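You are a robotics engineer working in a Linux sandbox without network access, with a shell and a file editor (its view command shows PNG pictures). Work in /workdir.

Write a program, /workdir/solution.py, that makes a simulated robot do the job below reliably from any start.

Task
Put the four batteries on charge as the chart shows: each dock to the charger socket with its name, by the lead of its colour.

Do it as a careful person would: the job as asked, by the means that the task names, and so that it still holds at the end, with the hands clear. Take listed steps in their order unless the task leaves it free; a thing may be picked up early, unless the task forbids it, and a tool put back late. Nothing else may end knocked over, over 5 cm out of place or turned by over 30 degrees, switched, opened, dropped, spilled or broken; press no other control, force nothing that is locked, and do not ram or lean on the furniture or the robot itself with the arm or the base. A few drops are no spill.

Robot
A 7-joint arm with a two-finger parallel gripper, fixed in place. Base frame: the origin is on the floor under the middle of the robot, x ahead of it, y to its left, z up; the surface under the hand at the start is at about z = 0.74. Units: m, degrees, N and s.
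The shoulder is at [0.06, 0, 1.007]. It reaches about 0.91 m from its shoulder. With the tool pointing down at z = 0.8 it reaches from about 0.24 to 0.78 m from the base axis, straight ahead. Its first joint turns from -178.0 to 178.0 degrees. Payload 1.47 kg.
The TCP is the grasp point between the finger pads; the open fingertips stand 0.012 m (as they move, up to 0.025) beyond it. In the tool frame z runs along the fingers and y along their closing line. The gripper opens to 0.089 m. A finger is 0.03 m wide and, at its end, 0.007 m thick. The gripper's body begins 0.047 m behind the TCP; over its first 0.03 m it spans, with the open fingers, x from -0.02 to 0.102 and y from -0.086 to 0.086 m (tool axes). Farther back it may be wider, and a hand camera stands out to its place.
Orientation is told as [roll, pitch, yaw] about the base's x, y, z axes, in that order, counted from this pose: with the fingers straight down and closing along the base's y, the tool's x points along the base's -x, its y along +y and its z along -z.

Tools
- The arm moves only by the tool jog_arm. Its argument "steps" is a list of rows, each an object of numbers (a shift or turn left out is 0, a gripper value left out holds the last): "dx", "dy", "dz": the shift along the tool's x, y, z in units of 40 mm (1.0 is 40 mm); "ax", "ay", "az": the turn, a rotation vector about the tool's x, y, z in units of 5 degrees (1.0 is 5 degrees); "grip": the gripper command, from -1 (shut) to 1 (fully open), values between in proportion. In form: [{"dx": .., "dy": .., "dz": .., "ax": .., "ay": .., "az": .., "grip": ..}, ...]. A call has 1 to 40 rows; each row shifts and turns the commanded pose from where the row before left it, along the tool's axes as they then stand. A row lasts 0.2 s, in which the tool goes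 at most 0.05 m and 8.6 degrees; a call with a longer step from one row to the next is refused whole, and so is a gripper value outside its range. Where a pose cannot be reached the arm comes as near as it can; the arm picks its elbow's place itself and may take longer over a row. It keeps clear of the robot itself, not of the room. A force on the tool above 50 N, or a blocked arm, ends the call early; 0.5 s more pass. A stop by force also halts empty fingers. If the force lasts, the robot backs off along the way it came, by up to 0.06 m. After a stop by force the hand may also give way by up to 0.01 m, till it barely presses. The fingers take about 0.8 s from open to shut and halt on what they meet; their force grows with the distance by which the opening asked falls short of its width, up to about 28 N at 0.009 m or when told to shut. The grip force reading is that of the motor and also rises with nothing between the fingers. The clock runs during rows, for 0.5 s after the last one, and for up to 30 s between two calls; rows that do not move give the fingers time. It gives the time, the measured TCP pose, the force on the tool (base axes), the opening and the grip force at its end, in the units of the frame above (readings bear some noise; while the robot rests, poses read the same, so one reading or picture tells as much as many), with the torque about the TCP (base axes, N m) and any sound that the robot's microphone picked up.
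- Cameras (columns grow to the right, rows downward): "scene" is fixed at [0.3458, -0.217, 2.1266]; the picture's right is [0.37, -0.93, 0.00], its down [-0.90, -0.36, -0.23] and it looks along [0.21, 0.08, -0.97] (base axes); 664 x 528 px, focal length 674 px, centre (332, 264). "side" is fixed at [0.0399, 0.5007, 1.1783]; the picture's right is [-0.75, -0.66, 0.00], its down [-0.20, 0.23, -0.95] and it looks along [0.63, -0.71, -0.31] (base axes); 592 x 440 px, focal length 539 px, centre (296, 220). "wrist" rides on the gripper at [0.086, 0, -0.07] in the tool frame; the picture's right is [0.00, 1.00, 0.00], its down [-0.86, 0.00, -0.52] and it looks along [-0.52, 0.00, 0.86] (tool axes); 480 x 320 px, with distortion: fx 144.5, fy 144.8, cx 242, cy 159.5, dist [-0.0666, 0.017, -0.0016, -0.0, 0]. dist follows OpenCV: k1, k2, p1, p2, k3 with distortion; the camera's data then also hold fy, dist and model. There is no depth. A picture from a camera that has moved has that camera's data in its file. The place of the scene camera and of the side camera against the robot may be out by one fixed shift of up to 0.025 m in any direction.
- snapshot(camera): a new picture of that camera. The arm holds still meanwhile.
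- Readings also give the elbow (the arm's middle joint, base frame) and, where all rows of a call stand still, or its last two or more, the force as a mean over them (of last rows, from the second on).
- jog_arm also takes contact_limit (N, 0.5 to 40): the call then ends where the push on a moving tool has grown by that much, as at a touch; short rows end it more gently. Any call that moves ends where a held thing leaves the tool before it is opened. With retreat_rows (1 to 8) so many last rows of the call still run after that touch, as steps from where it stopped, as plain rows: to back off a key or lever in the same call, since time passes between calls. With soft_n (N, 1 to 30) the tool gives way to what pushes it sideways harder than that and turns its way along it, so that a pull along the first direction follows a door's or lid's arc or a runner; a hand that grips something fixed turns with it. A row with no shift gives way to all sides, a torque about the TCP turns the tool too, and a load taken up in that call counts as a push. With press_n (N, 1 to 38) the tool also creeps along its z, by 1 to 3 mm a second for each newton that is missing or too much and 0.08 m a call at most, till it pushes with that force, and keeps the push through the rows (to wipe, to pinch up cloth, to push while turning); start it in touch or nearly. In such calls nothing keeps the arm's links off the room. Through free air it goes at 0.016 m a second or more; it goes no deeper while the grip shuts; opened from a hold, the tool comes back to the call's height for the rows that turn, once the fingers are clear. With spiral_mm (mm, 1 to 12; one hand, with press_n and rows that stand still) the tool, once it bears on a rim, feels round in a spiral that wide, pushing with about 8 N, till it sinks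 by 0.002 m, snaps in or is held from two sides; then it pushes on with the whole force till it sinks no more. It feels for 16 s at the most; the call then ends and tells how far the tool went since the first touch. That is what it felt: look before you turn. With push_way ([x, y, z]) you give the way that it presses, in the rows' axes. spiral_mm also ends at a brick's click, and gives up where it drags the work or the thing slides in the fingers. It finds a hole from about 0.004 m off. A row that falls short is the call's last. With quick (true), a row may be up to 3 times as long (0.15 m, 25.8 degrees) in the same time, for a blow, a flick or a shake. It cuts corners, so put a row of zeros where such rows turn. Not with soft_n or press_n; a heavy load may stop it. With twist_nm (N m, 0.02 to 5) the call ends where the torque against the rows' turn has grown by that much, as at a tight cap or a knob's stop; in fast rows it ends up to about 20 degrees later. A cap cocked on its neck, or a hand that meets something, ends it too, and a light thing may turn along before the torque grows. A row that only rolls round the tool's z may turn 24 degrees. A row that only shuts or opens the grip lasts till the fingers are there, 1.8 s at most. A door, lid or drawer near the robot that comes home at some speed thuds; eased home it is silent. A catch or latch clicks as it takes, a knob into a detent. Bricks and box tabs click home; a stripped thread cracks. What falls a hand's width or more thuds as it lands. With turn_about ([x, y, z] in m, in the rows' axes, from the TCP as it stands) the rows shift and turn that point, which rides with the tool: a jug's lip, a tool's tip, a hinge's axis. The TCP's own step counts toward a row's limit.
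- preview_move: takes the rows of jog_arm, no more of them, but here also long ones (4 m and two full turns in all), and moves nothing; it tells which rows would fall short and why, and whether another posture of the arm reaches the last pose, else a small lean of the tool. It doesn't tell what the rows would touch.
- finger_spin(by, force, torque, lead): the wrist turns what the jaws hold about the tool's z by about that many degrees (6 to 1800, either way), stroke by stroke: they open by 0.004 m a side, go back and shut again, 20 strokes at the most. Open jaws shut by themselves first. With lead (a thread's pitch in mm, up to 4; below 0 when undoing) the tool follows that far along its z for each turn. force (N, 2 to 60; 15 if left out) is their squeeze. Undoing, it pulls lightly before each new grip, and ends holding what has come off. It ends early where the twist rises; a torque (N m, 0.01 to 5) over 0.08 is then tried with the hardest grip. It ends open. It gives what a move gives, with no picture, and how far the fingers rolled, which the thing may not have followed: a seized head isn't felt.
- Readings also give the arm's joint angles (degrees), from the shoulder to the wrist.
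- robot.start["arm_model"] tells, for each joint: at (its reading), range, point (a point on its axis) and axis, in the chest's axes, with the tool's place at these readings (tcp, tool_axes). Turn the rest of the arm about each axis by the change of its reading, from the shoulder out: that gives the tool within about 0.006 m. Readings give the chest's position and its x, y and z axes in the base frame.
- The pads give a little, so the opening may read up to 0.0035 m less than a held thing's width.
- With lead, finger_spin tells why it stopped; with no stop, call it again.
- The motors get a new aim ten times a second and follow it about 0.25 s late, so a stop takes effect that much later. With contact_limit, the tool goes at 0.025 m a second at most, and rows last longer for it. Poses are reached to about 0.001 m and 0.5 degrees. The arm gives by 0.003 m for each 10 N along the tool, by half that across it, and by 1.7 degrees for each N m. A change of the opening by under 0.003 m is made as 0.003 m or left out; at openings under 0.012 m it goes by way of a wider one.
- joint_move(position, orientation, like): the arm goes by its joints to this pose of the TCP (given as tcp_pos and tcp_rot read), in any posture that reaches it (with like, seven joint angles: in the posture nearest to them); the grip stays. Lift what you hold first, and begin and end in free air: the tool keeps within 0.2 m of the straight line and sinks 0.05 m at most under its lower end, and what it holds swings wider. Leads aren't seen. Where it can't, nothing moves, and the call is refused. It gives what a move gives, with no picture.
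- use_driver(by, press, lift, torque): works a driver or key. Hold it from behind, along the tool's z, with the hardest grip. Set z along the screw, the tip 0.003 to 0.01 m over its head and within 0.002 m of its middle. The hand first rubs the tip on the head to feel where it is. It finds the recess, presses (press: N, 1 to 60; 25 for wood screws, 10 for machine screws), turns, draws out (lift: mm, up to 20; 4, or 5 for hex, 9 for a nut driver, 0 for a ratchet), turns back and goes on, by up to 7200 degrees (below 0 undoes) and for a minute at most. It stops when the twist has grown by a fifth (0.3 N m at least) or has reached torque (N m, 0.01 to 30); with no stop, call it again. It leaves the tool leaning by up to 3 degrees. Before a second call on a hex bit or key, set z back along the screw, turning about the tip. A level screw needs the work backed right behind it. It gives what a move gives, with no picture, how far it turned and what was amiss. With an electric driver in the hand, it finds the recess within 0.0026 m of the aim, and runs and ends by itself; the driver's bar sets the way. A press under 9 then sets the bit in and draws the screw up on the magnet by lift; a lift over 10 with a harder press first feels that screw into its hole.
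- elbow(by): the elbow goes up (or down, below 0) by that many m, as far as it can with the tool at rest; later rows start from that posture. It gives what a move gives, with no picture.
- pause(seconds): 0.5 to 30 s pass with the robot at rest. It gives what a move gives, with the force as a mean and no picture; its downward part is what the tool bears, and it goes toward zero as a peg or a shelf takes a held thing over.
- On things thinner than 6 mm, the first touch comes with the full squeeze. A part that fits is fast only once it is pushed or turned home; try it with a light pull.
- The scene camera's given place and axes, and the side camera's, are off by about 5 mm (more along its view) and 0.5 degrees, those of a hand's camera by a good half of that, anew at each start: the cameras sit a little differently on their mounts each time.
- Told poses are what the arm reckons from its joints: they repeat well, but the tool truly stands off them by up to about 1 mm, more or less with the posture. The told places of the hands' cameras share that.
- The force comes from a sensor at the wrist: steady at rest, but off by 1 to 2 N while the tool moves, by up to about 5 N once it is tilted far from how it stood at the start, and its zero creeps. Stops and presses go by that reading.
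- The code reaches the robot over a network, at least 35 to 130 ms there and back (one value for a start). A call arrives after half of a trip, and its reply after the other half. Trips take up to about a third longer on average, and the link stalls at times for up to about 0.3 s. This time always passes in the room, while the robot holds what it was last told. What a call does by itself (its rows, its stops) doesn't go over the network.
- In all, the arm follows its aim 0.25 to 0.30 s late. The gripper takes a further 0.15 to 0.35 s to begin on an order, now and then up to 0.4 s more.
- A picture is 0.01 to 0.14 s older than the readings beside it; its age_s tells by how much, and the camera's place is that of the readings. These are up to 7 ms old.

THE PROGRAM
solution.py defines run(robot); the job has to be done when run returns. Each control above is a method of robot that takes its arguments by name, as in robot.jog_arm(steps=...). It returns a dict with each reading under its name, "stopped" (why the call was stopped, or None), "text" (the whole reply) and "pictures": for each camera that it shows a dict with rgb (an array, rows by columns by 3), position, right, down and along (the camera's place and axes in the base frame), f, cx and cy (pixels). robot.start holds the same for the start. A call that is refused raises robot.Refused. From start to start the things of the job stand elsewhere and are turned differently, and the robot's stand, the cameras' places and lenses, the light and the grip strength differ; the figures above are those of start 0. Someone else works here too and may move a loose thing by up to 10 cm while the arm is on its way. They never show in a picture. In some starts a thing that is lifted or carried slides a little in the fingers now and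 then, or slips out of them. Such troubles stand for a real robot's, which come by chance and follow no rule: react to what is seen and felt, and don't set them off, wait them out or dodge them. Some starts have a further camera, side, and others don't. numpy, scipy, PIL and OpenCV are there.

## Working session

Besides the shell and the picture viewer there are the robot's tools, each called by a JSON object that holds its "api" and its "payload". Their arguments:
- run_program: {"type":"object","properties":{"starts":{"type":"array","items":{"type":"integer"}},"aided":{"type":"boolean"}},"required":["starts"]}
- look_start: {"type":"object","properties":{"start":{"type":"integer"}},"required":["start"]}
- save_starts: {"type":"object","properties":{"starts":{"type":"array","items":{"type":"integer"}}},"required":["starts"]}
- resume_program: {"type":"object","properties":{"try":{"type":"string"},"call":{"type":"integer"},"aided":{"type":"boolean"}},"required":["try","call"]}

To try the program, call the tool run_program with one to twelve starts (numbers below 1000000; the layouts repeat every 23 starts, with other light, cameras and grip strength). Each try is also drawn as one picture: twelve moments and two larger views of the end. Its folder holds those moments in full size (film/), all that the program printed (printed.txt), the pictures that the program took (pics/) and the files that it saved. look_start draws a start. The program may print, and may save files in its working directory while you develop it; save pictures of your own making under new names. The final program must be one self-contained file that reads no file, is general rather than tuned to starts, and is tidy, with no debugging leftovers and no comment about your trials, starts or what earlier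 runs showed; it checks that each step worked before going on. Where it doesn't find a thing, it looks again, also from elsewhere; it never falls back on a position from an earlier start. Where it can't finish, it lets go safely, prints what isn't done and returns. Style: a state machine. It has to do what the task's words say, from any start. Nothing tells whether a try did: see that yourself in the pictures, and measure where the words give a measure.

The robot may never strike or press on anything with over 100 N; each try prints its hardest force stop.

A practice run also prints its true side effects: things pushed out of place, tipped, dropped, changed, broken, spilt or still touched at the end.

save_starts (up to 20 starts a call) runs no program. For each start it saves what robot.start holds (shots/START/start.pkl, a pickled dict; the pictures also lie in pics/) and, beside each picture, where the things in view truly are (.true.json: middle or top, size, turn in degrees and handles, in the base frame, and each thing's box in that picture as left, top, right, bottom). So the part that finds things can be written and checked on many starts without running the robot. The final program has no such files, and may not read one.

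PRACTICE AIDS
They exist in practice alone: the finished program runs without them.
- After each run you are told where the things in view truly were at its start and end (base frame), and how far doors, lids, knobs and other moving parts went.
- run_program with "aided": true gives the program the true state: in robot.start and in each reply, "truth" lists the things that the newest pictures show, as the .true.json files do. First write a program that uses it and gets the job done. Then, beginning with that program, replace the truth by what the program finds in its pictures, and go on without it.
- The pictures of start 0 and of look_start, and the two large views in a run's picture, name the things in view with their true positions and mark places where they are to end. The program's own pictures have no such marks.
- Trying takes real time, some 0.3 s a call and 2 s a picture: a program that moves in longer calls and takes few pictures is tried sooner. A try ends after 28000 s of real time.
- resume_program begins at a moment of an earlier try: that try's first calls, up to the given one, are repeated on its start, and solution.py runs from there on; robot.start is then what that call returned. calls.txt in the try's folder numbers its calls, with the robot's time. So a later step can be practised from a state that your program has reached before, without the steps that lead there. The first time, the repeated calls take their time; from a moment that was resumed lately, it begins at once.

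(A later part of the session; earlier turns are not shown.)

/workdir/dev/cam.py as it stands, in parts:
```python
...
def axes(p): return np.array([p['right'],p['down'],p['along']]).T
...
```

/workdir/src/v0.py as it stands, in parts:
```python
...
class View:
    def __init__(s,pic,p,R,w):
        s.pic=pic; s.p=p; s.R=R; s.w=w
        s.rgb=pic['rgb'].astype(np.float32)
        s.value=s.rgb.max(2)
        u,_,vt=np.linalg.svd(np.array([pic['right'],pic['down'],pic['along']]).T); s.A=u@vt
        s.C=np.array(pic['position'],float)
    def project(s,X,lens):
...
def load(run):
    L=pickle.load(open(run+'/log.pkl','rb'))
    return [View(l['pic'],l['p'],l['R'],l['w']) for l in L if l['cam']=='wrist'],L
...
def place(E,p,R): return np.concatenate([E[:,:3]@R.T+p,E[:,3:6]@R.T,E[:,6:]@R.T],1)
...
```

View /workdir/tmp/sheet.png

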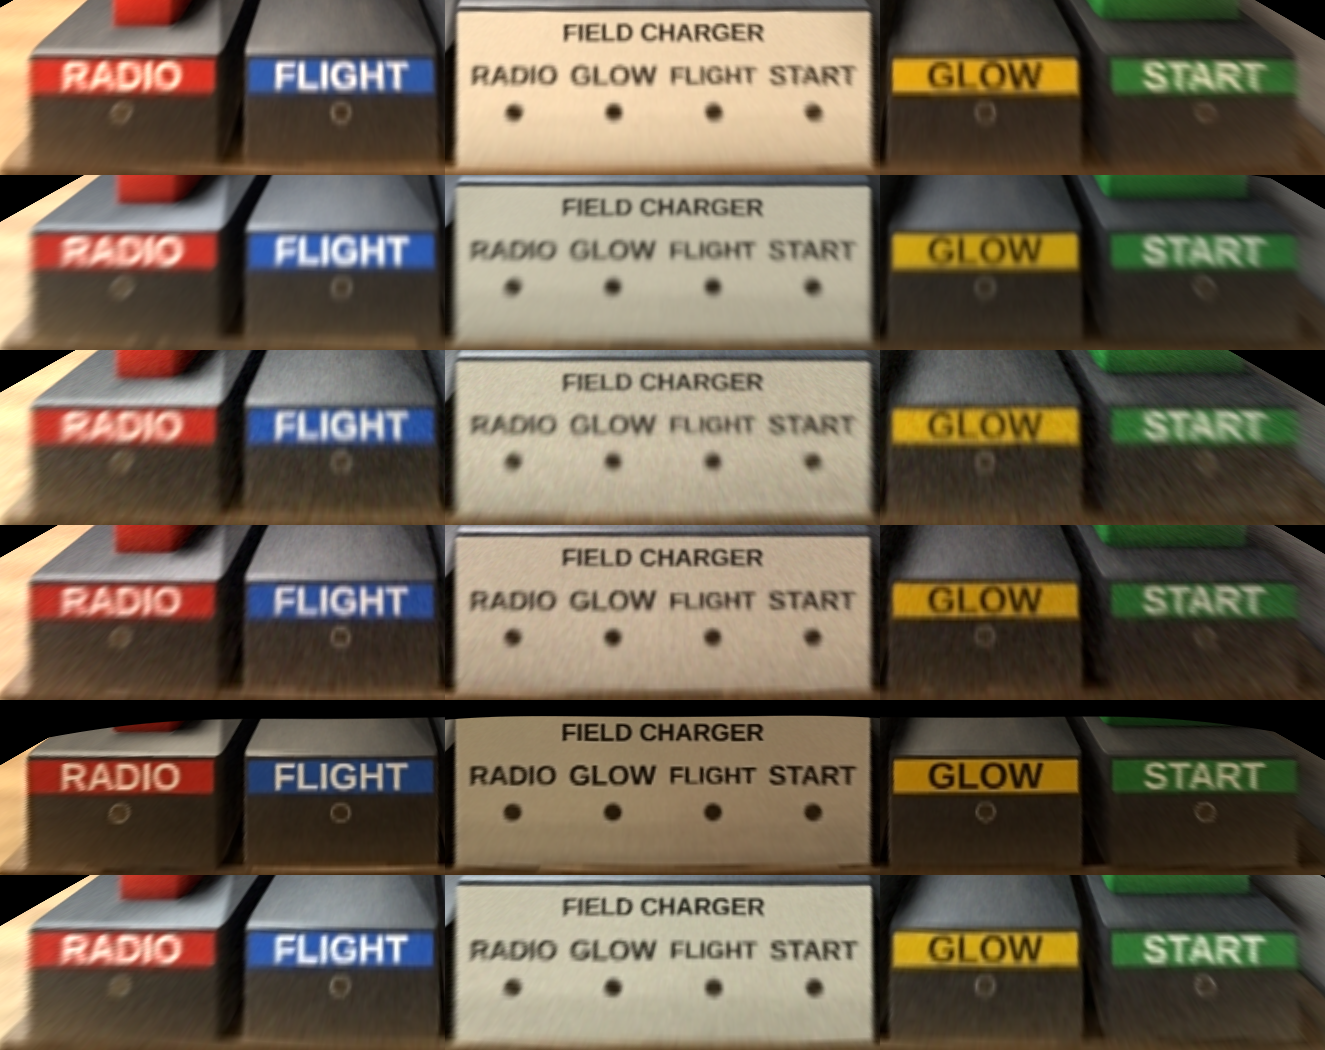

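```bash
cd /workdir && cat > src/a_head.py <<'EOF'
"""Connects each battery dock to the charger socket of its name, by the lead of its colour.

All seeing is done with the wrist camera. Lengths are in metres, angles in degrees, forces in newtons.
The station's frame has its origin on the table under the middle of the charger's face, with x into
the face, y to the left and z up. A plug's frame has x toward its pin.
"""
from dataclasses import dataclass
from functools import cached_property

import cv2
import numpy as np
from scipy import ndimage
from scipy.optimize import least_squares, linear_sum_assignment
from scipy.spatial.transform import Rotation

TABLE = 0.74
COLOURS = ("red", "blue", "yellow", "green")

# The charging station, in its own frame.
DOCKS = np.array([0.217, 0.129, -0.129, -0.217])
PORTS = np.array([0.06, 0.02, -0.02, -0.06])
SOCKET_Z = 0.0353
LABEL_HALF, LABEL_FOOT, LABEL_TOP = 0.0374, 0.043, 0.0565
PANEL_HALF, PANEL_FOOT = 0.0833, 0.0132
WORD_HALF, WORD_FOOT, WORD_TOP = 0.0175, 0.0462, 0.0535
STATION_HALF, STATION_DEPTH, BOARD_LIP = 0.265, 0.13, 0.007

# A plug: the half sizes of its body, and the reach of its pin from the body's middle.
PLUG_HALF = np.array([0.0133, 0.0065, 0.0065])
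PIN_TIP = 0.0228

# The hand.
FULL_OPENING, NARROW_OPENING = 0.089, 0.03
TILT = 20.0


def turn(axis, degrees):
    return Rotation.from_euler(axis, degrees, degrees=True).as_matrix()


def hand(heading, tilt=TILT):
    """The tool's axes with the camera on the side of the heading and the fingers leaning that way."""
    return turn("z", heading) @ turn("y", -tilt) @ np.diag([1.0, -1.0, -1.0])


def wrap(degrees):
    return (degrees + 180.0) % 360.0 - 180.0


def corners(half):
    return np.array([[x, y, z] for x in (-1, 1) for y in (-1, 1) for z in (-1, 1)]) * half


def grid(xs, ys, zs):
    return np.squeeze(np.stack(np.meshgrid(xs, ys, zs, indexing="ij"), -1))


@dataclass
class Frame:
    origin: np.ndarray
    axes: np.ndarray

    @classmethod
    def level(cls, origin, heading):
        return cls(np.array(origin, float), turn("z", heading))

    @property
    def heading(self):
        return float(np.degrees(np.arctan2(self.axes[1, 0], self.axes[0, 0])))

    def to_base(self, points):
        return np.asarray(points, float) @ self.axes.T + self.origin

    def from_base(self, points):
        return (np.asarray(points, float) - self.origin) @ self.axes


EOF
cat > src/b_view.py <<'EOF'
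# ---------------------------------------------------------------------------------------- pictures

def sample(image, pixels, outside=np.nan):
    """The image's values at pixel positions of any shape."""
    flat = pixels.reshape(-1, 2)
    padded = np.zeros((-(-len(flat) // 1000) * 1000, 2), np.float32)
    padded[:len(flat)] = flat
    values = cv2.remap(image, padded.reshape(-1, 1000, 2), None, cv2.INTER_LINEAR,
                       borderMode=cv2.BORDER_CONSTANT, borderValue=(outside,) * 4)
    return values.reshape((-1,) + image.shape[2:])[:len(flat)].reshape(pixels.shape[:-1] + image.shape[2:])


def ramp(value, low, high):
    return np.clip((value - low) / (high - low), 0.0, 1.0)


class View:
    """A wrist picture with the hand's pose. The mount corrects the camera's place, turn and zoom."""

    def __init__(self, picture, tool, opening, mount=None, wood=None):
        self.picture, self.tool, self.opening = picture, tool, opening
        self.mount = np.zeros(6) if mount is None else mount
        self.wood = wood
        self.rgb = picture["rgb"].astype(np.float32)
        self.value = self.rgb.max(axis=2)
        u, _, vt = np.linalg.svd(np.array([picture["right"], picture["down"], picture["along"]]).T)
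        self.told = Frame(np.array(picture["position"], float), u @ vt)

    @property
    def camera(self):
        return Frame(self.told.to_base(self.mount[:3]),
                     self.told.axes @ Rotation.from_rotvec(self.mount[3:]).as_matrix())

    def project(self, points):
        pic, local = self.picture, self.camera.from_base(points)
        depth = np.maximum(local[..., 2], 0.4 * np.hypot(local[..., 0], local[..., 1]) + 1e-6)
        x, y = local[..., 0] / depth, local[..., 1] / depth
        k1, k2, p1, p2, k3 = pic.get("dist", np.zeros(5))
        r = x * x + y * y
        gain = 1 + r * (k1 + r * (k2 + r * k3))
        u = x * gain + 2 * p1 * x * y + p2 * (r + 2 * x * x)
        v = y * gain + 2 * p2 * x * y + p1 * (r + 2 * y * y)
        return np.stack([pic["cx"] - 0.5 + pic["f"] * u, pic["cy"] - 0.5 + pic.get("fy", pic["f"]) * v], -1)

    def at(self, image, points, outside=np.nan):
        return sample(image, self.project(points), outside)

    def cover(self, points, grow=0):
        """The mask of the pixels that the convex hull of the points hides."""
        mask = np.zeros(self.value.shape, np.uint8)
        cv2.fillConvexPoly(mask, cv2.convexHull(np.round(self.project(points)).astype(np.int32)), 1)
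        return cv2.dilate(mask, np.ones((2 * grow + 1,) * 2, np.uint8)) > 0

    @cached_property
    def chroma(self):
        """Log ratios of red and of blue to green, zero on the table's wood whatever the light."""
        logs = np.log((cv2.GaussianBlur(self.rgb, (0, 0), 0.6) + 6) / (self.wood + 6))
        return logs[..., 0] - logs[..., 1], logs[..., 2] - logs[..., 1]

    @cached_property
    def colours(self):
        """For each lead's colour, how fully each pixel has it, from 0 to 1."""
        red, blue = self.chroma
        lit = ramp(self.value / self.wood.max(), 0.15, 0.3)
        masks = {"red": ramp(red, 0.2, 0.7) * ramp(blue + 0.5 * red, -0.05, 0.1),
                 "blue": ramp(blue - 0.5 * red, 0.45, 0.85) * ramp(blue, 0.3, 0.5),
                 "yellow": ramp(-blue, 0.2, 0.8) * ramp(-0.25 * blue - np.abs(red), -0.06, 0.02),
                 "green": ramp(-red - 0.5 * blue, 0.15, 0.55) * ramp(-0.3 * red - blue, -0.05, 0.1)}
        return {name: (mask * lit).astype(np.float32) for name, mask in masks.items()}


# ------------------------------------------------------------------------- the station and the mount

def edge(start, end, count, bright):
    """Rows of a point on an edge, the edge's direction and the direction of its brighter side."""
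    along = np.subtract(end, start)
    return np.hstack([np.linspace(start, end, count), np.tile(along / np.linalg.norm(along), (count, 1)),
                      np.tile(bright, (count, 1))])


def finger_edges(opening):
    """The outline of the dark fingers, in the tool's frame, when fully open or at the narrow opening."""
    tip = 0.0116 if opening > 0.06 else 0.0241
    front, back, inner, outer = 0.0157, -0.0138, opening / 2, opening / 2 + 0.0072
    rows = []
    for s in (1, -1):
        rows += [edge([front, s * (inner + 0.0025), tip], [front, s * (inner + 0.005), tip], 3, [0, 0, 1]),
                 edge([0.01, s * inner, tip], [-0.01, s * inner, tip], 5, [0, -s, 0]),
                 edge([back, s * inner, tip - 0.005], [back, s * inner, tip - 0.028], 5, [0, -s, 0]),
                 edge([front, s * outer, tip - 0.003], [front, s * outer, tip - 0.011], 3, [0, s, 0])]
    return np.vstack(rows)


def face_edges():
    """The outlines of the docks' labels and of the charger's panel, in the station's frame."""
    rows = [edge([0, -0.075, PANEL_FOOT], [0, 0.075, PANEL_FOOT], 6, [0, 0, 1])]
    rows += [edge([0, y - 0.034, LABEL_FOOT], [0, y + 0.034, LABEL_FOOT], 5, [0, 0, 1]) for y in DOCKS]
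    for s in (1, -1):
        rows.append(edge([0, s * PANEL_HALF, 0.02], [0, s * PANEL_HALF, 0.06], 4, [0, -s, 0]))
        rows += [edge([0, y, LABEL_FOOT + 0.004], [0, y, LABEL_TOP - 0.004], 2, [0, -s, 0])
                 for y in DOCKS + s * LABEL_HALF]
    return np.vstack(rows)


def edge_pixels(view, frame, edges):
    """Where edge points are expected in the picture, and their normals toward the brighter side."""
    pixels = view.project(frame.to_base(edges[:, :3]))
    along = view.project(frame.to_base(edges[:, :3] + 1e-4 * edges[:, 3:6])) - pixels
    bright = view.project(frame.to_base(edges[:, :3] + 1e-4 * edges[:, 6:])) - pixels
    normals = along[:, ::-1] * [-1, 1] / (np.linalg.norm(along, axis=1, keepdims=True) + 1e-12)
    return pixels, normals * np.sign((normals * bright).sum(axis=1, keepdims=True))


def measure_edges(view, frame, edges, reach):
    """The edge points that show within reach pixels: their model points, pixels and normals."""
    pixels, normals = edge_pixels(view, frame, edges)
    steps = np.arange(-reach - 2, reach + 2.01, 0.25)
    profiles = sample(view.value, pixels[:, None] + steps[:, None] * normals[:, None])
    taps = np.linspace(-2, 2, 17)
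    kernel = taps * np.exp(-taps ** 2 / 1.28)
    slopes = np.lib.stride_tricks.sliding_window_view(np.nan_to_num(profiles), 17, axis=1) @ kernel
    peak = slopes.argmax(axis=1)
    found = (np.isfinite(profiles).all(axis=1) & (peak > 0) & (peak < slopes.shape[1] - 1)
             & (slopes.max(axis=1) > 12 * kernel[taps > 0].sum()))
    slopes, peak = slopes[found], peak[found]
    before, top, after = (slopes[np.arange(len(peak)), peak + k] for k in (-1, 0, 1))
    offsets = -reach + 0.25 * (peak + 0.5 * (before - after) / np.minimum(before - 2 * top + after, -1e-9))
    return edges[found, :3], pixels[found] + offsets[:, None] * normals[found], normals[found]


def measure_ports(view, station):
    """The charger's dark sockets that show, each as two measures like those of an edge."""
    span = np.arange(-0.009, 0.0091, 0.0004)
    patch = grid(0, span, span)
    radius = np.linalg.norm(patch, axis=-1)
    points, pixels = [], []
    for y in PORTS:
        model = np.array([0, y, SOCKET_Z])
        middle = model
        for _ in range(3):
            values = view.at(view.value, station.to_base(middle + patch))
            ground = np.median(values[(radius > 0.007) & (radius < 0.009)])
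            darkness = (ground - values) * (radius < 0.0075)
            if not darkness.max() > 0.2 * ground:
                break
            weights = np.maximum(darkness - 0.3 * darkness.max(), 0)
            middle = middle + np.tensordot(weights, patch, 2) / weights.sum()
        else:
            points += [model] * 2
            pixels += [view.project(station.to_base(middle))] * 2
    return np.reshape(points, (-1, 3)), np.reshape(pixels, (-1, 2)), np.tile(np.eye(2), (len(points) // 2, 1))


def misfit(view, frame, measures):
    points, pixels, normals = measures
    return ((view.project(frame.to_base(points)) - pixels) * normals).sum(axis=1)


def rough_mount(view):
    """The shift of the camera that lays the fingers' outline best on the picture."""
    edges = finger_edges(view.opening)
    image = cv2.GaussianBlur(np.minimum(view.value, 0.8 * np.median(view.value)), (0, 0), 0.8)
    span = np.arange(-0.012, 0.0121, 0.001)
    shifts = grid(span, span, span[::2]).reshape(-1, 3)
    view.mount = np.zeros(6)
    normals = edge_pixels(view, view.tool, edges)[1]
    pixels = view.project(view.tool.to_base(edges[:, :3]) - (shifts @ view.told.axes.T)[:, None])
    contrast = (sample(image, pixels + 1.5 * normals, 0) - sample(image, pixels - 1.5 * normals, 0)).mean(axis=1)
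    return np.r_[shifts[contrast.argmax()], np.zeros(3)]


def rough_station(view):
    """The station's frame from the light and dark pattern of its face, or None."""
    step = 0.003
    span = np.arange(-85, 86) * step
    panel = np.abs(span) < PANEL_HALF
    labels = np.abs(span[:, None] - DOCKS).min(axis=1) < LABEL_HALF
    pattern = {0.006: np.zeros_like(panel), 0.024: panel, 0.0495: panel | labels, 0.066: panel}
    template = np.stack(list(pattern.values()), -1).astype(np.float32).reshape(1, -1)
    image = cv2.GaussianBlur(view.value, (0, 0), 0.7)
    best, station = 0.5, None
    for heading in np.arange(-30, 31, 2):
        places = grid(np.arange(0.45, 0.9, 0.002), np.arange(-0.65, 0.65, step), TABLE) @ turn("z", heading).T
        seen = np.stack([view.at(image, places + [0, 0, z], 40) for z in pattern], -1)
        scores = cv2.matchTemplate(seen.reshape(len(seen), -1), template, cv2.TM_CCOEFF_NORMED)[:, ::len(pattern)]
        row, column = np.unravel_index(scores.argmax(), scores.shape)
        if scores[row, column] > best:
            best, station = scores[row, column], Frame.level(places[row, column + len(span) // 2], heading)
    return station


def adjust(views, mount, station):
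    """Fits the camera's mount and the station's frame to all views together; None if they fit badly."""
    spread = np.array([0.004] * 3 + [0.007] * 3)
    state = np.r_[mount, station.origin, station.heading]

    def unpack(x):
        for view in views:
            view.mount = x[:6]
        return Frame.level(x[6:9], x[9])

    for reach in (4, 3, 2, 1.5):
        station = unpack(state)
        fingers = [measure_edges(v, v.tool, finger_edges(v.opening), min(reach, 2)) for v in views]
        faces = [measure_edges(v, station, face_edges(), reach) for v in views]
        ports = [measure_ports(v, station) for v in views]

        def residuals(x):
            frame = unpack(x)
            return np.concatenate([misfit(v, v.tool, m) / 0.6 for v, m in zip(views, fingers)]
                                  + [misfit(v, frame, m) / 0.4 for v, m in zip(views, faces)]
                                  + [misfit(v, frame, m) / 0.2 for v, m in zip(views, ports)]
                                  + [x[:6] / spread, [(x[8] - TABLE) / 0.0003]])

        state = least_squares(residuals, state, x_scale=np.r_[spread, [0.003] * 3, 1], loss="soft_l1").x
    station = unpack(state)
    errors = np.abs(np.concatenate([misfit(v, station, m) for v, m in zip(views, ports)]))
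    return (state[:6], station) if (errors < 0.7).sum() >= 16 else None


def wood_colour(view, station):
    pixels = view.at(view.rgb, station.to_base(grid(np.arange(-0.25, -0.03, 0.004), np.arange(-0.2, 0.2, 0.004), 0)))
    return np.nanmedian(pixels.reshape(-1, 3), axis=0)


def facing(views, station, y):
    """The view that shows the face largest at this place."""
    mark = station.to_base([[0, y, LABEL_FOOT], [0, y + 0.01, LABEL_FOOT], [0, y, LABEL_TOP]])

    def size(view):
        a, b, c = view.project(mark)
        return abs(np.linalg.det([b - a, c - a])) if np.isfinite(view.at(view.value, mark)).all() else 0.0

    return max(views, key=size)


def read_station(views, station):
    """For each lead's colour, the places of its dock and of the charger's socket with the dock's name."""
    def face(y, half, foot, top):
        points = grid(0, y + np.linspace(half, -half, 160), np.linspace(top, foot, 24))
        return facing(views, station, y), station.to_base(points.transpose(1, 0, 2))

    hues, names = [], []
    for y in DOCKS:
        view, points = face(y, LABEL_HALF - 0.003, LABEL_FOOT + 0.0018, LABEL_TOP - 0.0015)
        hues.append([view.at(view.colours[colour], points, 0).mean() for colour in COLOURS])
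        label = view.at(view.rgb, points, 0)
        ground = np.median(np.hstack([label[:, :10], label[:, -10:]]), axis=(0, 1))
        ink = np.abs((label - ground).sum(axis=2))
        columns = np.flatnonzero(ink.mean(axis=0) > 0.4 * np.percentile(ink.mean(axis=0), 90))
        names.append(cv2.GaussianBlur(cv2.resize(ink[:, columns[0]:columns[-1] + 1], (144, 20)), (0, 0), 2))
    likeness = np.zeros((4, 4))
    for j, y in enumerate(PORTS):
        view, points = face(y, WORD_HALF / 0.9, WORD_FOOT - 0.0007, WORD_TOP + 0.0007)
        ink = -view.at(view.value, points, 0)
        for i, name in enumerate(names):
            likeness[i, j] = max(cv2.matchTemplate(ink, cv2.resize(name, (width, 20)), cv2.TM_CCOEFF_NORMED).max()
                                 for width in (136, 140, 144, 148))
    docks, colours = linear_sum_assignment(hues, maximize=True)
    ports = linear_sum_assignment(likeness, maximize=True)[1]
    if np.array(hues)[docks, colours].min() < 0.15 or likeness[docks, ports].mean() < 0.45:
        return None
    read_station.last = (np.array(hues), likeness)
    return {COLOURS[c]: (DOCKS[d], PORTS[p]) for d, c, p in zip(docks, colours, ports)}


EOF
cat > src/c_plug.py <<'EOF'
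# ------------------------------------------------------------------------------------------- plugs

@dataclass
class Plug:
    colour: str
    frame: Frame
    match: float


def outline(view, frame, pixels):
    """How fully a plug's body in this frame would cover each of the pixels."""
    points = view.project(frame.to_base(corners(PLUG_HALF)))
    hull = points[cv2.convexHull(points.astype(np.float32), returnPoints=False)[:, 0]]
    sides = np.roll(hull, -1, axis=0) - hull
    normals = sides[:, ::-1] * [1, -1] / (np.linalg.norm(sides, axis=1, keepdims=True) + 1e-9)
    distance = (pixels @ normals.T - (hull * normals).sum(axis=1)).max(axis=1)
    return 1 / (1 + np.exp(np.clip(distance / 0.45, -30, 30)))


def pixels_near(view, point, radius):
    rows, columns = np.nonzero(view.cover(point + corners(radius), 1))
    return np.stack([columns, rows], -1)


def fit_plug(view, colour, mask, point):
    """The plug that lies on the table near this point."""
    pixels = pixels_near(view, point, np.array([0.02, 0.02, 0.007]))
    seen = mask[pixels[:, 1], pixels[:, 0]]

    def frame_of(x):
        return Frame.level([x[0], x[1], point[2]], x[2])

    def residuals(x):
        return outline(view, frame_of(x), pixels) - seen

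    starts = sorted(([*point[:2], heading] for heading in range(0, 180, 15)), key=lambda x: (residuals(x) ** 2).sum())
    best = min((least_squares(residuals, x, x_scale=[0.001, 0.001, 5], max_nfev=20) for x in starts[:3]),
               key=lambda result: result.cost).x
    covered = outline(view, frame_of(best), pixels)
    match = (covered * seen).sum() / max((covered ** 2).sum(), 1e-6)
    ways = [frame_of(best), frame_of(best + [0, 0, 180])]
    return Plug(colour, max(ways, key=lambda frame: tail_score(view, mask, frame)), float(match))


def tail_score(view, mask, frame):
    """How much there is of a black sleeve and of a cable behind this frame's plug."""
    sleeve = view.at(view.value, frame.to_base(grid(np.linspace(-0.021, -0.016, 4), [-0.001, 0.001], 0.002)), 255)
    ray = grid(np.linspace(-0.006, -0.022, 6), 0, -0.002)
    cable = max(view.at(mask, frame.to_base(ray @ turn("z", angle).T - [0.022, 0, 0]), 0).mean()
                for angle in range(-40, 41, 8))
    return 1.5 * (1 - min(sleeve.mean() / view.wood.max(), 1.0)) + min(2 * cable, 1.0)


def station_cover(view, station, taken):
    """The pixels that show the station or the plugs that sit in the sockets at the places taken."""
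    mask = np.zeros(view.value.shape, bool)
    for y in np.linspace(-STATION_HALF, STATION_HALF, 13)[:-1]:
        mask |= view.cover(station.to_base(grid([-0.002, STATION_DEPTH], [y, y + STATION_HALF / 6], [0, 0.07])
                                           ).reshape(-1, 3))
    for y in taken:
        mask |= view.cover(station.to_base(corners(PLUG_HALF + 0.002) + [-PLUG_HALF[0], y, SOCKET_Z]), 1)
    return mask


def find_plugs(view, station, colour, taken):
    """The loose plugs of one colour that the view shows, the clearest first."""
    step = 0.0015
    mask = view.colours[colour] * ~station_cover(view, station, taken)
    places = station.to_base(grid(np.arange(-0.48, -0.005, step), np.arange(-0.48, 0.48, step), PLUG_HALF[2]))
    disc = cv2.getStructuringElement(cv2.MORPH_ELLIPSE, (9, 9)).astype(np.float32)
    fullness = cv2.filter2D(view.at(mask, places, 0), -1, disc / disc.sum())
    blobs, count = ndimage.label(fullness > 0.62)
    order = np.argsort(ndimage.maximum(fullness, blobs, range(1, count + 1)))[::-1] if count else []
    plugs = []
    for index in order[:5]:
        plug = fit_plug(view, colour, mask, places[blobs == index + 1].mean(axis=0))
        if plug.match > 0.6 and all(np.linalg.norm(plug.frame.origin - p.frame.origin) > 0.011 for p in plugs):
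            plugs.append(plug)
    return sorted(plugs, key=lambda plug: -plug.match)


EOF
cat > src/t5.py <<'EOF'
import pickle,time,sys
exec(open('src/a_head.py').read()+open('src/b_view.py').read()+open('src/c_plug.py').read())
np.set_printoptions(precision=2,suppress=True,linewidth=200)
cal={}
for s in range(12):
    L=[l for l in pickle.load(open(f'runs/006_start{s}/log.pkl','rb')) if l['cam']=='wrist']
    V=[View(l['pic'],Frame(l['p'],l['R']),l['w']) for l in L]
    t=time.time()
    V[0].mount=mount=rough_mount(V[0]); st=rough_station(V[0])
    mount,st=adjust([V[k] for k in (0,1,4,5,6)],mount,st)
    wood=wood_colour(V[0],st)
    for v in V: v.mount=mount; v.wood=wood
    r=read_station([V[k] for k in (0,1,4,5,6)],st); h,lk=read_station.last
    import itertools
    sc=sorted([lk[range(4),p].sum() for p in itertools.permutations(range(4))])
    print(s,mount[:3]*1000,np.degrees(mount[3:]),st.origin*1000,round(st.heading,2),[(k[0],float(v[1])) for k,v in r.items()],np.diag(h),lk[range(4),[0,2,1,3]],round(sc[-1]-sc[-2],2),round(time.time()-t,1))
    cal[s]=(mount,st.origin,st.heading,wood)
pickle.dump(cal,open('tmp/cal.pkl','wb'))
EOF
OMP_NUM_THREADS=1 python3 src/t5.py
cat > src/t6.py <<'EOF'
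import pickle,time,sys
exec(open('src/a_head.py').read()+open('src/b_view.py').read()+open('src/c_plug.py').read())
np.set_printoptions(precision=2,suppress=True,linewidth=200)
cal=pickle.load(open('tmp/cal.pkl','rb')); E={}
for s in range(12):
    L=[l for l in pickle.load(open(f'runs/006_start{s}/log.pkl','rb')) if l['cam']=='wrist']
    mount,o,h,wood=cal[s]; st=Frame.level(o,h)
    for k,l in enumerate(L):
        if k not in (0,7) and l['tag']!='above': continue
        v=View(l['pic'],Frame(l['p'],l['R']),l['w'],mount,wood); t0=time.time()
        for c in COLOURS:
            P=find_plugs(v,st,c,[]); T=[t for t in L[0]['truth'] if t['name']==c+' plug']
            if l['tag']=='above': P=[p for p in P if np.linalg.norm((p.frame.origin-v.camera.origin)[:2])<0.04]
            elif len(P)!=2: print('count',s,k,c,[(p.frame.origin,round(p.match,2)) for p in P])
            for p in P:
                t=min(T,key=lambda t:np.linalg.norm(p.frame.origin-t['centre']))
                f=Frame.level(t['centre'],t['yaw']+90); e=np.r_[f.from_base(p.frame.origin)[:2]*1000,wrap(p.frame.heading-f.heading),p.match]
                E.setdefault((l['tag']),[]).append(e)
                if abs(e[2])>12 or np.abs(e[:2]).max()>4: print('bad',s,k,c,e)
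print(time.time()-t0)
for k,e in E.items(): e=np.array(e); print(k,len(e),np.median(e,0),e.std(0),e.min(0),e.max(0))
EOF
OMP_NUM_THREADS=1 python3 src/t6.py
```

```text
0 [-0.16 -0.65 -4.64] [ 0.37  0.03 -0.12] [715.17 -90.71 739.49] -0.05 [('r', 0.06), ('b', -0.02), ('y', 0.02), ('g', -0.06)] [0.43 0.63 0.94 0.63] [0.4  0.58 0.27 0.91] 0.12 1.0
1 [1.93 1.83 1.86] [ 0.35 -0.22  0.28] [715.22  10.41 739.55] -0.01 [('r', 0.06), ('b', -0.02), ('y', 0.02), ('g', -0.06)] [0.38 0.47 0.98 0.66] [0.88 0.29 0.69 0.9 ] 0.23 0.8
2 [-0.36 -1.62  3.4 ] [ 0.03 -0.12  0.09] [715.4  -90.11 739.88] -0.07 [('r', 0.06), ('b', -0.02), ('y', 0.02), ('g', -0.06)] [0.46 0.63 0.92 0.7 ] [0.92 0.69 0.23 0.89] 0.41 0.9
3 [-2.59  2.19  3.81] [ 0.4  -0.18  0.28] [ 715.65 -140.3   739.98] -0.07 [('r', 0.06), ('b', -0.02), ('y', 0.02), ('g', -0.06)] [0.4  0.41 0.97 0.6 ] [0.9  0.52 0.85 0.9 ] 0.84 0.9
4 [-1.43 -3.02  3.79] [ 0.55 -0.01  0.07] [715.76 -90.41 740.55] -0.01 [('r', 0.06), ('b', 0.02), ('y', -0.02), ('g', -0.06)] [0.38 0.57 0.93 0.62] [0.89 0.53 0.19 0.92] 0.22 0.9
5 [-2.66 -0.4   2.71] [-0.16 -0.08 -0.3 ] [715.98 -89.28 740.16] 0.03 [('r', 0.06), ('b', 0.02), ('y', -0.02), ('g', -0.06)] [0.52 0.63 0.85 0.72] [0.9  0.35 0.18 0.88] 0.06 0.9
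6 [ 0.35  3.1  -2.59] [0.56 0.04 0.01] [715.34 -89.74 739.83] 0.01 [('r', 0.06), ('b', -0.02), ('y', 0.02), ('g', -0.06)] [0.43 0.62 0.95 0.62] [0.88 0.77 0.85 0.9 ] 1.07 0.9
7 [-0.14  2.07  7.74] [-0.37  0.34  0.21] [715.62 -89.63 740.09] 0.01 [('r', 0.06), ('b', 0.02), ('y', -0.02), ('g', -0.06)] [0.52 0.56 0.75 0.69] [0.92 0.38 0.13 0.9 ] 0.4 0.9
8 [1.71 0.45 0.79] [-0.26 -0.3  -0.02] [715.87 -89.77 739.73] 0.0 [('r', 0.06), ('b', -0.02), ('y', 0.02), ('g', -0.06)] [0.45 0.69 0.92 0.67] [0.9  0.68 0.33 0.88] 0.5 0.9
9 [0.76 3.38 6.37] [-0.06  0.4   0.17] [715.9   11.93 740.09] 0.19 [('r', 0.06), ('b', 0.02), ('y', -0.02), ('g', -0.06)] [0.47 0.51 0.91 0.65] [0.89 0.36 0.15 0.89] 0.41 0.8
10 [-0.55  0.89 -3.8 ] [-0.05  0.15 -0.09] [716.52 -90.14 740.24] -0.01 [('r', 0.06), ('b', -0.02), ('y', 0.02), ('g', -0.06)] [0.43 0.64 0.86 0.63] [0.49 0.58 0.25 0.9 ] 0.25 0.9
11 [ 0.6  -0.69 -4.93] [-0.24  0.02  0.25] [715.35 -90.86 739.65] -0.07 [('r', 0.06), ('b', -0.02), ('y', 0.02), ('g', -0.06)] [0.43 0.55 0.96 0.66] [0.89 0.25 0.63 0.72] 0.21 0.9
count 0 0 green [(array([ 0.62, -0.05,  0.75]), 1.12), (array([0.65, 0.01, 0.75]), 1.09), (array([ 0.57, -0.28,  0.75]), 0.79), (array([ 0.57, -0.22,  0.75]), 0.75)]
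bad 0 0 green [  28.77 -234.02   21.37    0.79]
bad 0 0 green [   6.86 -179.77   24.03    0.75]
count 0 7 green [(array([ 0.62, -0.05,  0.75]), 1.03), (array([0.65, 0.01, 0.75]), 0.93), (array([ 0.57, -0.28,  0.75]), 0.76), (array([ 0.57, -0.22,  0.75]), 0.73)]
bad 0 7 green [  29.01 -233.11   18.78    0.76]
bad 0 7 green [   7.16 -178.66   17.58    0.73]
count 1 0 green [(array([0.6 , 0.04, 0.75]), 1.08), (array([0.61, 0.1 , 0.75]), 0.96), (array([ 0.62, -0.24,  0.75]), 0.74), (array([ 0.63, -0.18,  0.75]), 0.74)]
bad 1 0 green [  57.44 -280.75    2.73    0.74]
bad 1 0 green [  58.4  -220.93   -4.81    0.74]
bad 1 7 blue [  1.03   0.2  -15.13   0.71]
count 1 7 green [(array([0.6 , 0.04, 0.75]), 1.04), (array([0.61, 0.1 , 0.75]), 0.88), (array([ 0.62, -0.24,  0.75]), 0.81), (array([ 0.63, -0.18,  0.75]), 0.8)]
bad 1 7 green [  57.46 -280.71    4.9     0.81]
bad 1 7 green [  58.2  -220.84    5.07    0.8 ]
count 2 0 green [(array([ 0.67, -0.04,  0.75]), 1.05), (array([0.64, 0.02, 0.75]), 1.05), (array([ 0.67, -0.27,  0.75]), 0.79), (array([ 0.66, -0.33,  0.75]), 0.79)]
bad 2 0 green [-125.55 -199.17  -47.96    0.79]
bad 2 0 green [-167.74 -241.02  -49.73    0.79]
count 2 7 green [(array([ 0.67, -0.04,  0.75]), 0.95), (array([0.64, 0.02, 0.75]), 0.89), (array([ 0.66, -0.33,  0.75]), 0.82), (array([ 0.67, -0.27,  0.75]), 0.82)]
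bad 2 7 green [-167.58 -239.97  -44.85    0.82]
bad 2 7 green [-125.53 -197.98  -48.7     0.82]
count 3 0 green [(array([ 0.67, -0.13,  0.75]), 1.03), (array([ 0.66, -0.19,  0.75]), 1.0), (array([ 0.57, -0.35,  0.75]), 0.72), (array([ 0.56, -0.29,  0.75]), 0.69)]
bad 3 0 green [ -49.06 -175.19   18.17    0.72]
bad 3 0 green [ -76.65 -122.08   16.67    0.69]
count 3 7 green [(array([ 0.66, -0.19,  0.75]), 1.03), (array([ 0.67, -0.13,  0.75]), 0.98), (array([ 0.56, -0.3 ,  0.75]), 0.75), (array([ 0.57, -0.35,  0.75]), 0.74)]
bad 3 7 green [ -75.98 -122.69   29.16    0.75]
bad 3 7 green [ -48.87 -175.18   14.56    0.74]
bad 3 9 green [ -75.34 -123.75   27.91    0.81]
count 4 0 green [(array([ 0.66, -0.03,  0.75]), 1.13), (array([0.67, 0.03, 0.75]), 1.07), (array([ 0.64, -0.35,  0.75]), 0.77), (array([ 0.62, -0.29,  0.75]), 0.73)]
bad 4 0 green [  83.17 -306.36   36.76    0.77]
bad 4 0 green [  41.06 -263.66   32.69    0.73]
count 4 7 green [(array([ 0.66, -0.03,  0.75]), 0.99), (array([0.67, 0.03, 0.75]), 0.94), (array([ 0.64, -0.34,  0.75]), 0.82), (array([ 0.62, -0.29,  0.75]), 0.79)]
bad 4 7 green [  83.81 -304.95   42.34    0.82]
bad 4 7 green [  41.09 -263.29   43.91    0.79]
count 5 0 green [(array([ 0.56, -0.02,  0.75]), 1.11), (array([ 0.59, -0.07,  0.75]), 1.08), (array([ 0.64, -0.3 ,  0.75]), 0.77), (array([ 0.63, -0.24,  0.75]), 0.73)]
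bad 5 0 green [ -66.25 -225.68  -14.31    0.77]
bad 5 0 green [ -42.81 -170.49  -13.59    0.73]
count 5 7 green [(array([ 0.59, -0.07,  0.75]), 1.07), (array([ 0.56, -0.02,  0.75]), 0.94), (array([ 0.64, -0.3 ,  0.75]), 0.81), (array([ 0.63, -0.24,  0.75]), 0.81)]
bad 5 7 green [ -66.25 -224.81  -18.05    0.81]
bad 5 7 green [ -42.98 -169.78  -19.46    0.81]
count 6 0 green [(array([ 0.62, -0.03,  0.75]), 1.13), (array([ 0.6 , -0.08,  0.75]), 1.08), (array([ 0.67, -0.2 ,  0.75]), 0.75), (array([ 0.65, -0.25,  0.75]), 0.73)]
bad 6 0 green [ 98.77 -87.84 -10.61   0.75]
bad 6 0 green [  94.82 -147.56  -15.23    0.73]
count 6 7 green [(array([ 0.6 , -0.08,  0.75]), 1.08), (array([ 0.62, -0.02,  0.75]), 0.95), (array([ 0.67, -0.2 ,  0.75]), 0.84), (array([ 0.65, -0.25,  0.75]), 0.81)]
bad 6 7 green [ 98.33 -88.16  -7.77   0.84]
bad 6 7 green [  94.32 -147.72   -8.12    0.81]
count 7 0 green [(array([ 0.61, -0.01,  0.75]), 1.05), (array([ 0.64, -0.06,  0.75]), 1.03), (array([ 0.57, -0.28,  0.75]), 0.78), (array([ 0.55, -0.22,  0.75]), 0.78)]
bad 7 0 green [-173.17 -147.98  -15.94    0.78]
bad 7 0 green [-163.56  -89.4   -14.99    0.78]
count 7 7 green [(array([ 0.64, -0.06,  0.75]), 0.98), (array([ 0.61, -0.01,  0.75]), 0.89), (array([ 0.55, -0.22,  0.75]), 0.81), (array([ 0.57, -0.28,  0.75]), 0.78)]
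bad 7 7 green [-163.22  -89.48   -9.13    0.81]
bad 7 7 green [-172.83 -148.13  -11.71    0.78]
count 8 0 green [(array([ 0.67, -0.05,  0.75]), 1.08), (array([ 0.66, -0.11,  0.75]), 1.05), (array([ 0.56, -0.27,  0.75]), 0.77), (array([ 0.55, -0.21,  0.75]), 0.76)]
bad 8 0 green [ -55.51 -180.11   20.19    0.77]
bad 8 0 green [ -82.42 -127.14   24.91    0.76]
count 8 7 green [(array([ 0.66, -0.11,  0.75]), 1.04), (array([ 0.67, -0.05,  0.75]), 0.98), (array([ 0.55, -0.21,  0.75]), 0.81), (array([ 0.56, -0.27,  0.75]), 0.78)]
bad 8 7 green [ -82.12 -126.77   27.95    0.81]
bad 8 7 green [ -55.23 -179.46   25.62    0.78]
count 9 0 green [(array([0.65, 0.02, 0.75]), 1.05), (array([0.64, 0.07, 0.75]), 0.99), (array([ 0.51, -0.2 ,  0.75]), 0.78), (array([ 0.58, -0.15,  0.75]), 0.74)]
bad 9 0 green [-180.01 -184.12  -66.93    0.78]
bad 9 0 green [ -94.06 -145.94  -47.22    0.74]
count 9 7 green [(array([0.65, 0.02, 0.75]), 1.01), (array([0.64, 0.08, 0.75]), 0.94), (array([ 0.51, -0.2 ,  0.75]), 0.8), (array([ 0.58, -0.14,  0.75]), 0.8)]
bad 9 7 green [-180.2  -184.81  -56.92    0.8 ]
bad 9 7 green [ -93.68 -145.61  -45.39    0.8 ]
count 10 0 green [(array([ 0.62, -0.  ,  0.75]), 1.1), (array([ 0.61, -0.06,  0.75]), 1.09), (array([ 0.58, -0.15,  0.75]), 0.71), (array([ 0.6 , -0.21,  0.75]), 0.7)]
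bad 10 0 green [ -4.97 -99.78  31.19   0.71]
bad 10 0 green [  26.65 -150.63   30.41    0.7 ]
count 10 7 green [(array([ 0.61, -0.06,  0.75]), 1.07), (array([ 0.62, -0.  ,  0.75]), 0.96), (array([ 0.6 , -0.21,  0.75]), 0.76), (array([ 0.58, -0.16,  0.75]), 0.76)]
bad 10 7 green [  26.84 -150.86   30.76    0.76]
bad 10 7 green [  -4.89 -100.41   32.4     0.76]
bad 10 10 green [  27.51 -152.12   31.72    0.77]
count 11 0 green [(array([ 0.67, -0.12,  0.75]), 1.04), (array([ 0.65, -0.07,  0.75]), 1.04), (array([ 0.66, -0.26,  0.75]), 0.73), (array([ 0.62, -0.31,  0.75]), 0.72)]
bad 11 0 green [ -53.22 -129.69  -58.85    0.73]
bad 11 0 green [-103.44 -165.29  -59.25    0.72]
count 11 7 green [(array([ 0.67, -0.12,  0.75]), 1.01), (array([ 0.65, -0.07,  0.75]), 1.0), (array([ 0.66, -0.26,  0.75]), 0.81), (array([ 0.62, -0.31,  0.75]), 0.79)]
bad 11 7 green [ -52.72 -128.4   -55.35    0.81]
bad 11 7 green [-102.92 -163.63  -52.49    0.79]
bad 11 9 green [ -56.15 -127.67  -53.2     0.73]
0.5539748668670654
first 120 [ 0.76 -0.51  1.66  0.95] [41.76 75.66 15.16  0.11] [-180.01 -306.36  -66.93    0.69] [98.77  1.52 36.76  1.13]
narrow 120 [ 0.77 -0.43  0.98  0.94] [41.68 75.52 14.82  0.09] [-180.2  -304.95  -56.92    0.71] [98.33  1.84 43.91  1.08]
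above 37 [ 0.68 -0.77  0.36  1.03] [15.97 36.7  11.18  0.08] [ -75.34 -152.12  -53.2     0.73] [27.51  0.77 31.72  1.07]
```

```bash
cd /workdir && python3 - <<'EOF'
import re
s=open('src/b_view.py').read()
s=s.replace('"green": ramp(-red - 0.5 * blue, 0.15, 0.55) * ramp(-0.3 * red - blue, -0.05, 0.1)','"green": ramp(-red, 0.15, 0.55) * ramp(-0.3 * red - blue, -0.05, 0.1)')
open('src/b_view.py','w').write(s)
EOF
cat > src/t7.py <<'EOF'
import pickle,time,sys
exec(open('src/a_head.py').read()+open('src/b_view.py').read()+open('src/c_plug.py').read())
cal=pickle.load(open('tmp/cal.pkl','rb')); rows=[]
for s in (0,4,5,7,9,11):
    L=[l for l in pickle.load(open(f'runs/006_start{s}/log.pkl','rb')) if l['cam']=='wrist']
    mount,o,h,wood=cal[s]; st=Frame.level(o,h)
    V=[View(l['pic'],Frame(l['p'],l['R']),l['w'],mount,wood) for l in L]; V=[V[k] for k in (0,1,4,5,6)]
    def face(y, half, foot, top):
        points = grid(0, y + np.linspace(half, -half, 160), np.linspace(top, foot, 24))
        v=facing(V, st, y); print(V.index(v),end=' ')
        return v.at(v.rgb,st.to_base(points.transpose(1, 0, 2)),0)
    rows.append(np.hstack([face(y, LABEL_HALF - 0.003, LABEL_FOOT + 0.0018, LABEL_TOP - 0.0015) for y in DOCKS]))
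    rows.append(np.hstack([face(y, WORD_HALF / 0.9, WORD_FOOT - 0.0007, WORD_TOP + 0.0007) for y in PORTS[[0,2,1,3]]]))
cv2.imwrite('tmp/sheet.png',cv2.resize(np.vstack(rows),None,fx=2,fy=2)[...,::-1]*1.4)
EOF
OMP_NUM_THREADS=1 python3 src/t7.py; OMP_NUM_THREADS=1 python3 src/t6.py | tail -12
```

```text
4 3 3 2 2 4 3 3 4 3 3 2 3 4 3 3 4 3 3 2 3 4 2 3 4 3 3 2 3 4 2 3 4 3 3 2 3 4 2 3 4 3 3 2 3 3 2 4 bad 1 7 blue [  1.03   0.2  -15.13   0.71]
0.46412134170532227
first 96 [ 0.83 -0.3   1.24  0.96] [0.99 0.7  2.44 0.07] [-1.79 -2.   -7.59  0.72] [2.45 1.52 9.64 1.1 ]
narrow 96 [ 0.79 -0.19  1.01  0.95] [0.73 0.77 2.91 0.07] [ -1.76  -2.61 -15.13   0.71] [2.09 1.84 9.51 1.06]
above 34 [ 0.71 -0.61  0.19  1.03] [0.71 0.91 0.59 0.04] [-1.   -2.86 -0.41  0.92] [2.33 0.73 1.91 1.06][ WARN:0@0.723] global loadsave.cpp:1063 imwrite_ Unsupported depth image for selected encoder is fallbacked to CV_8U.
```

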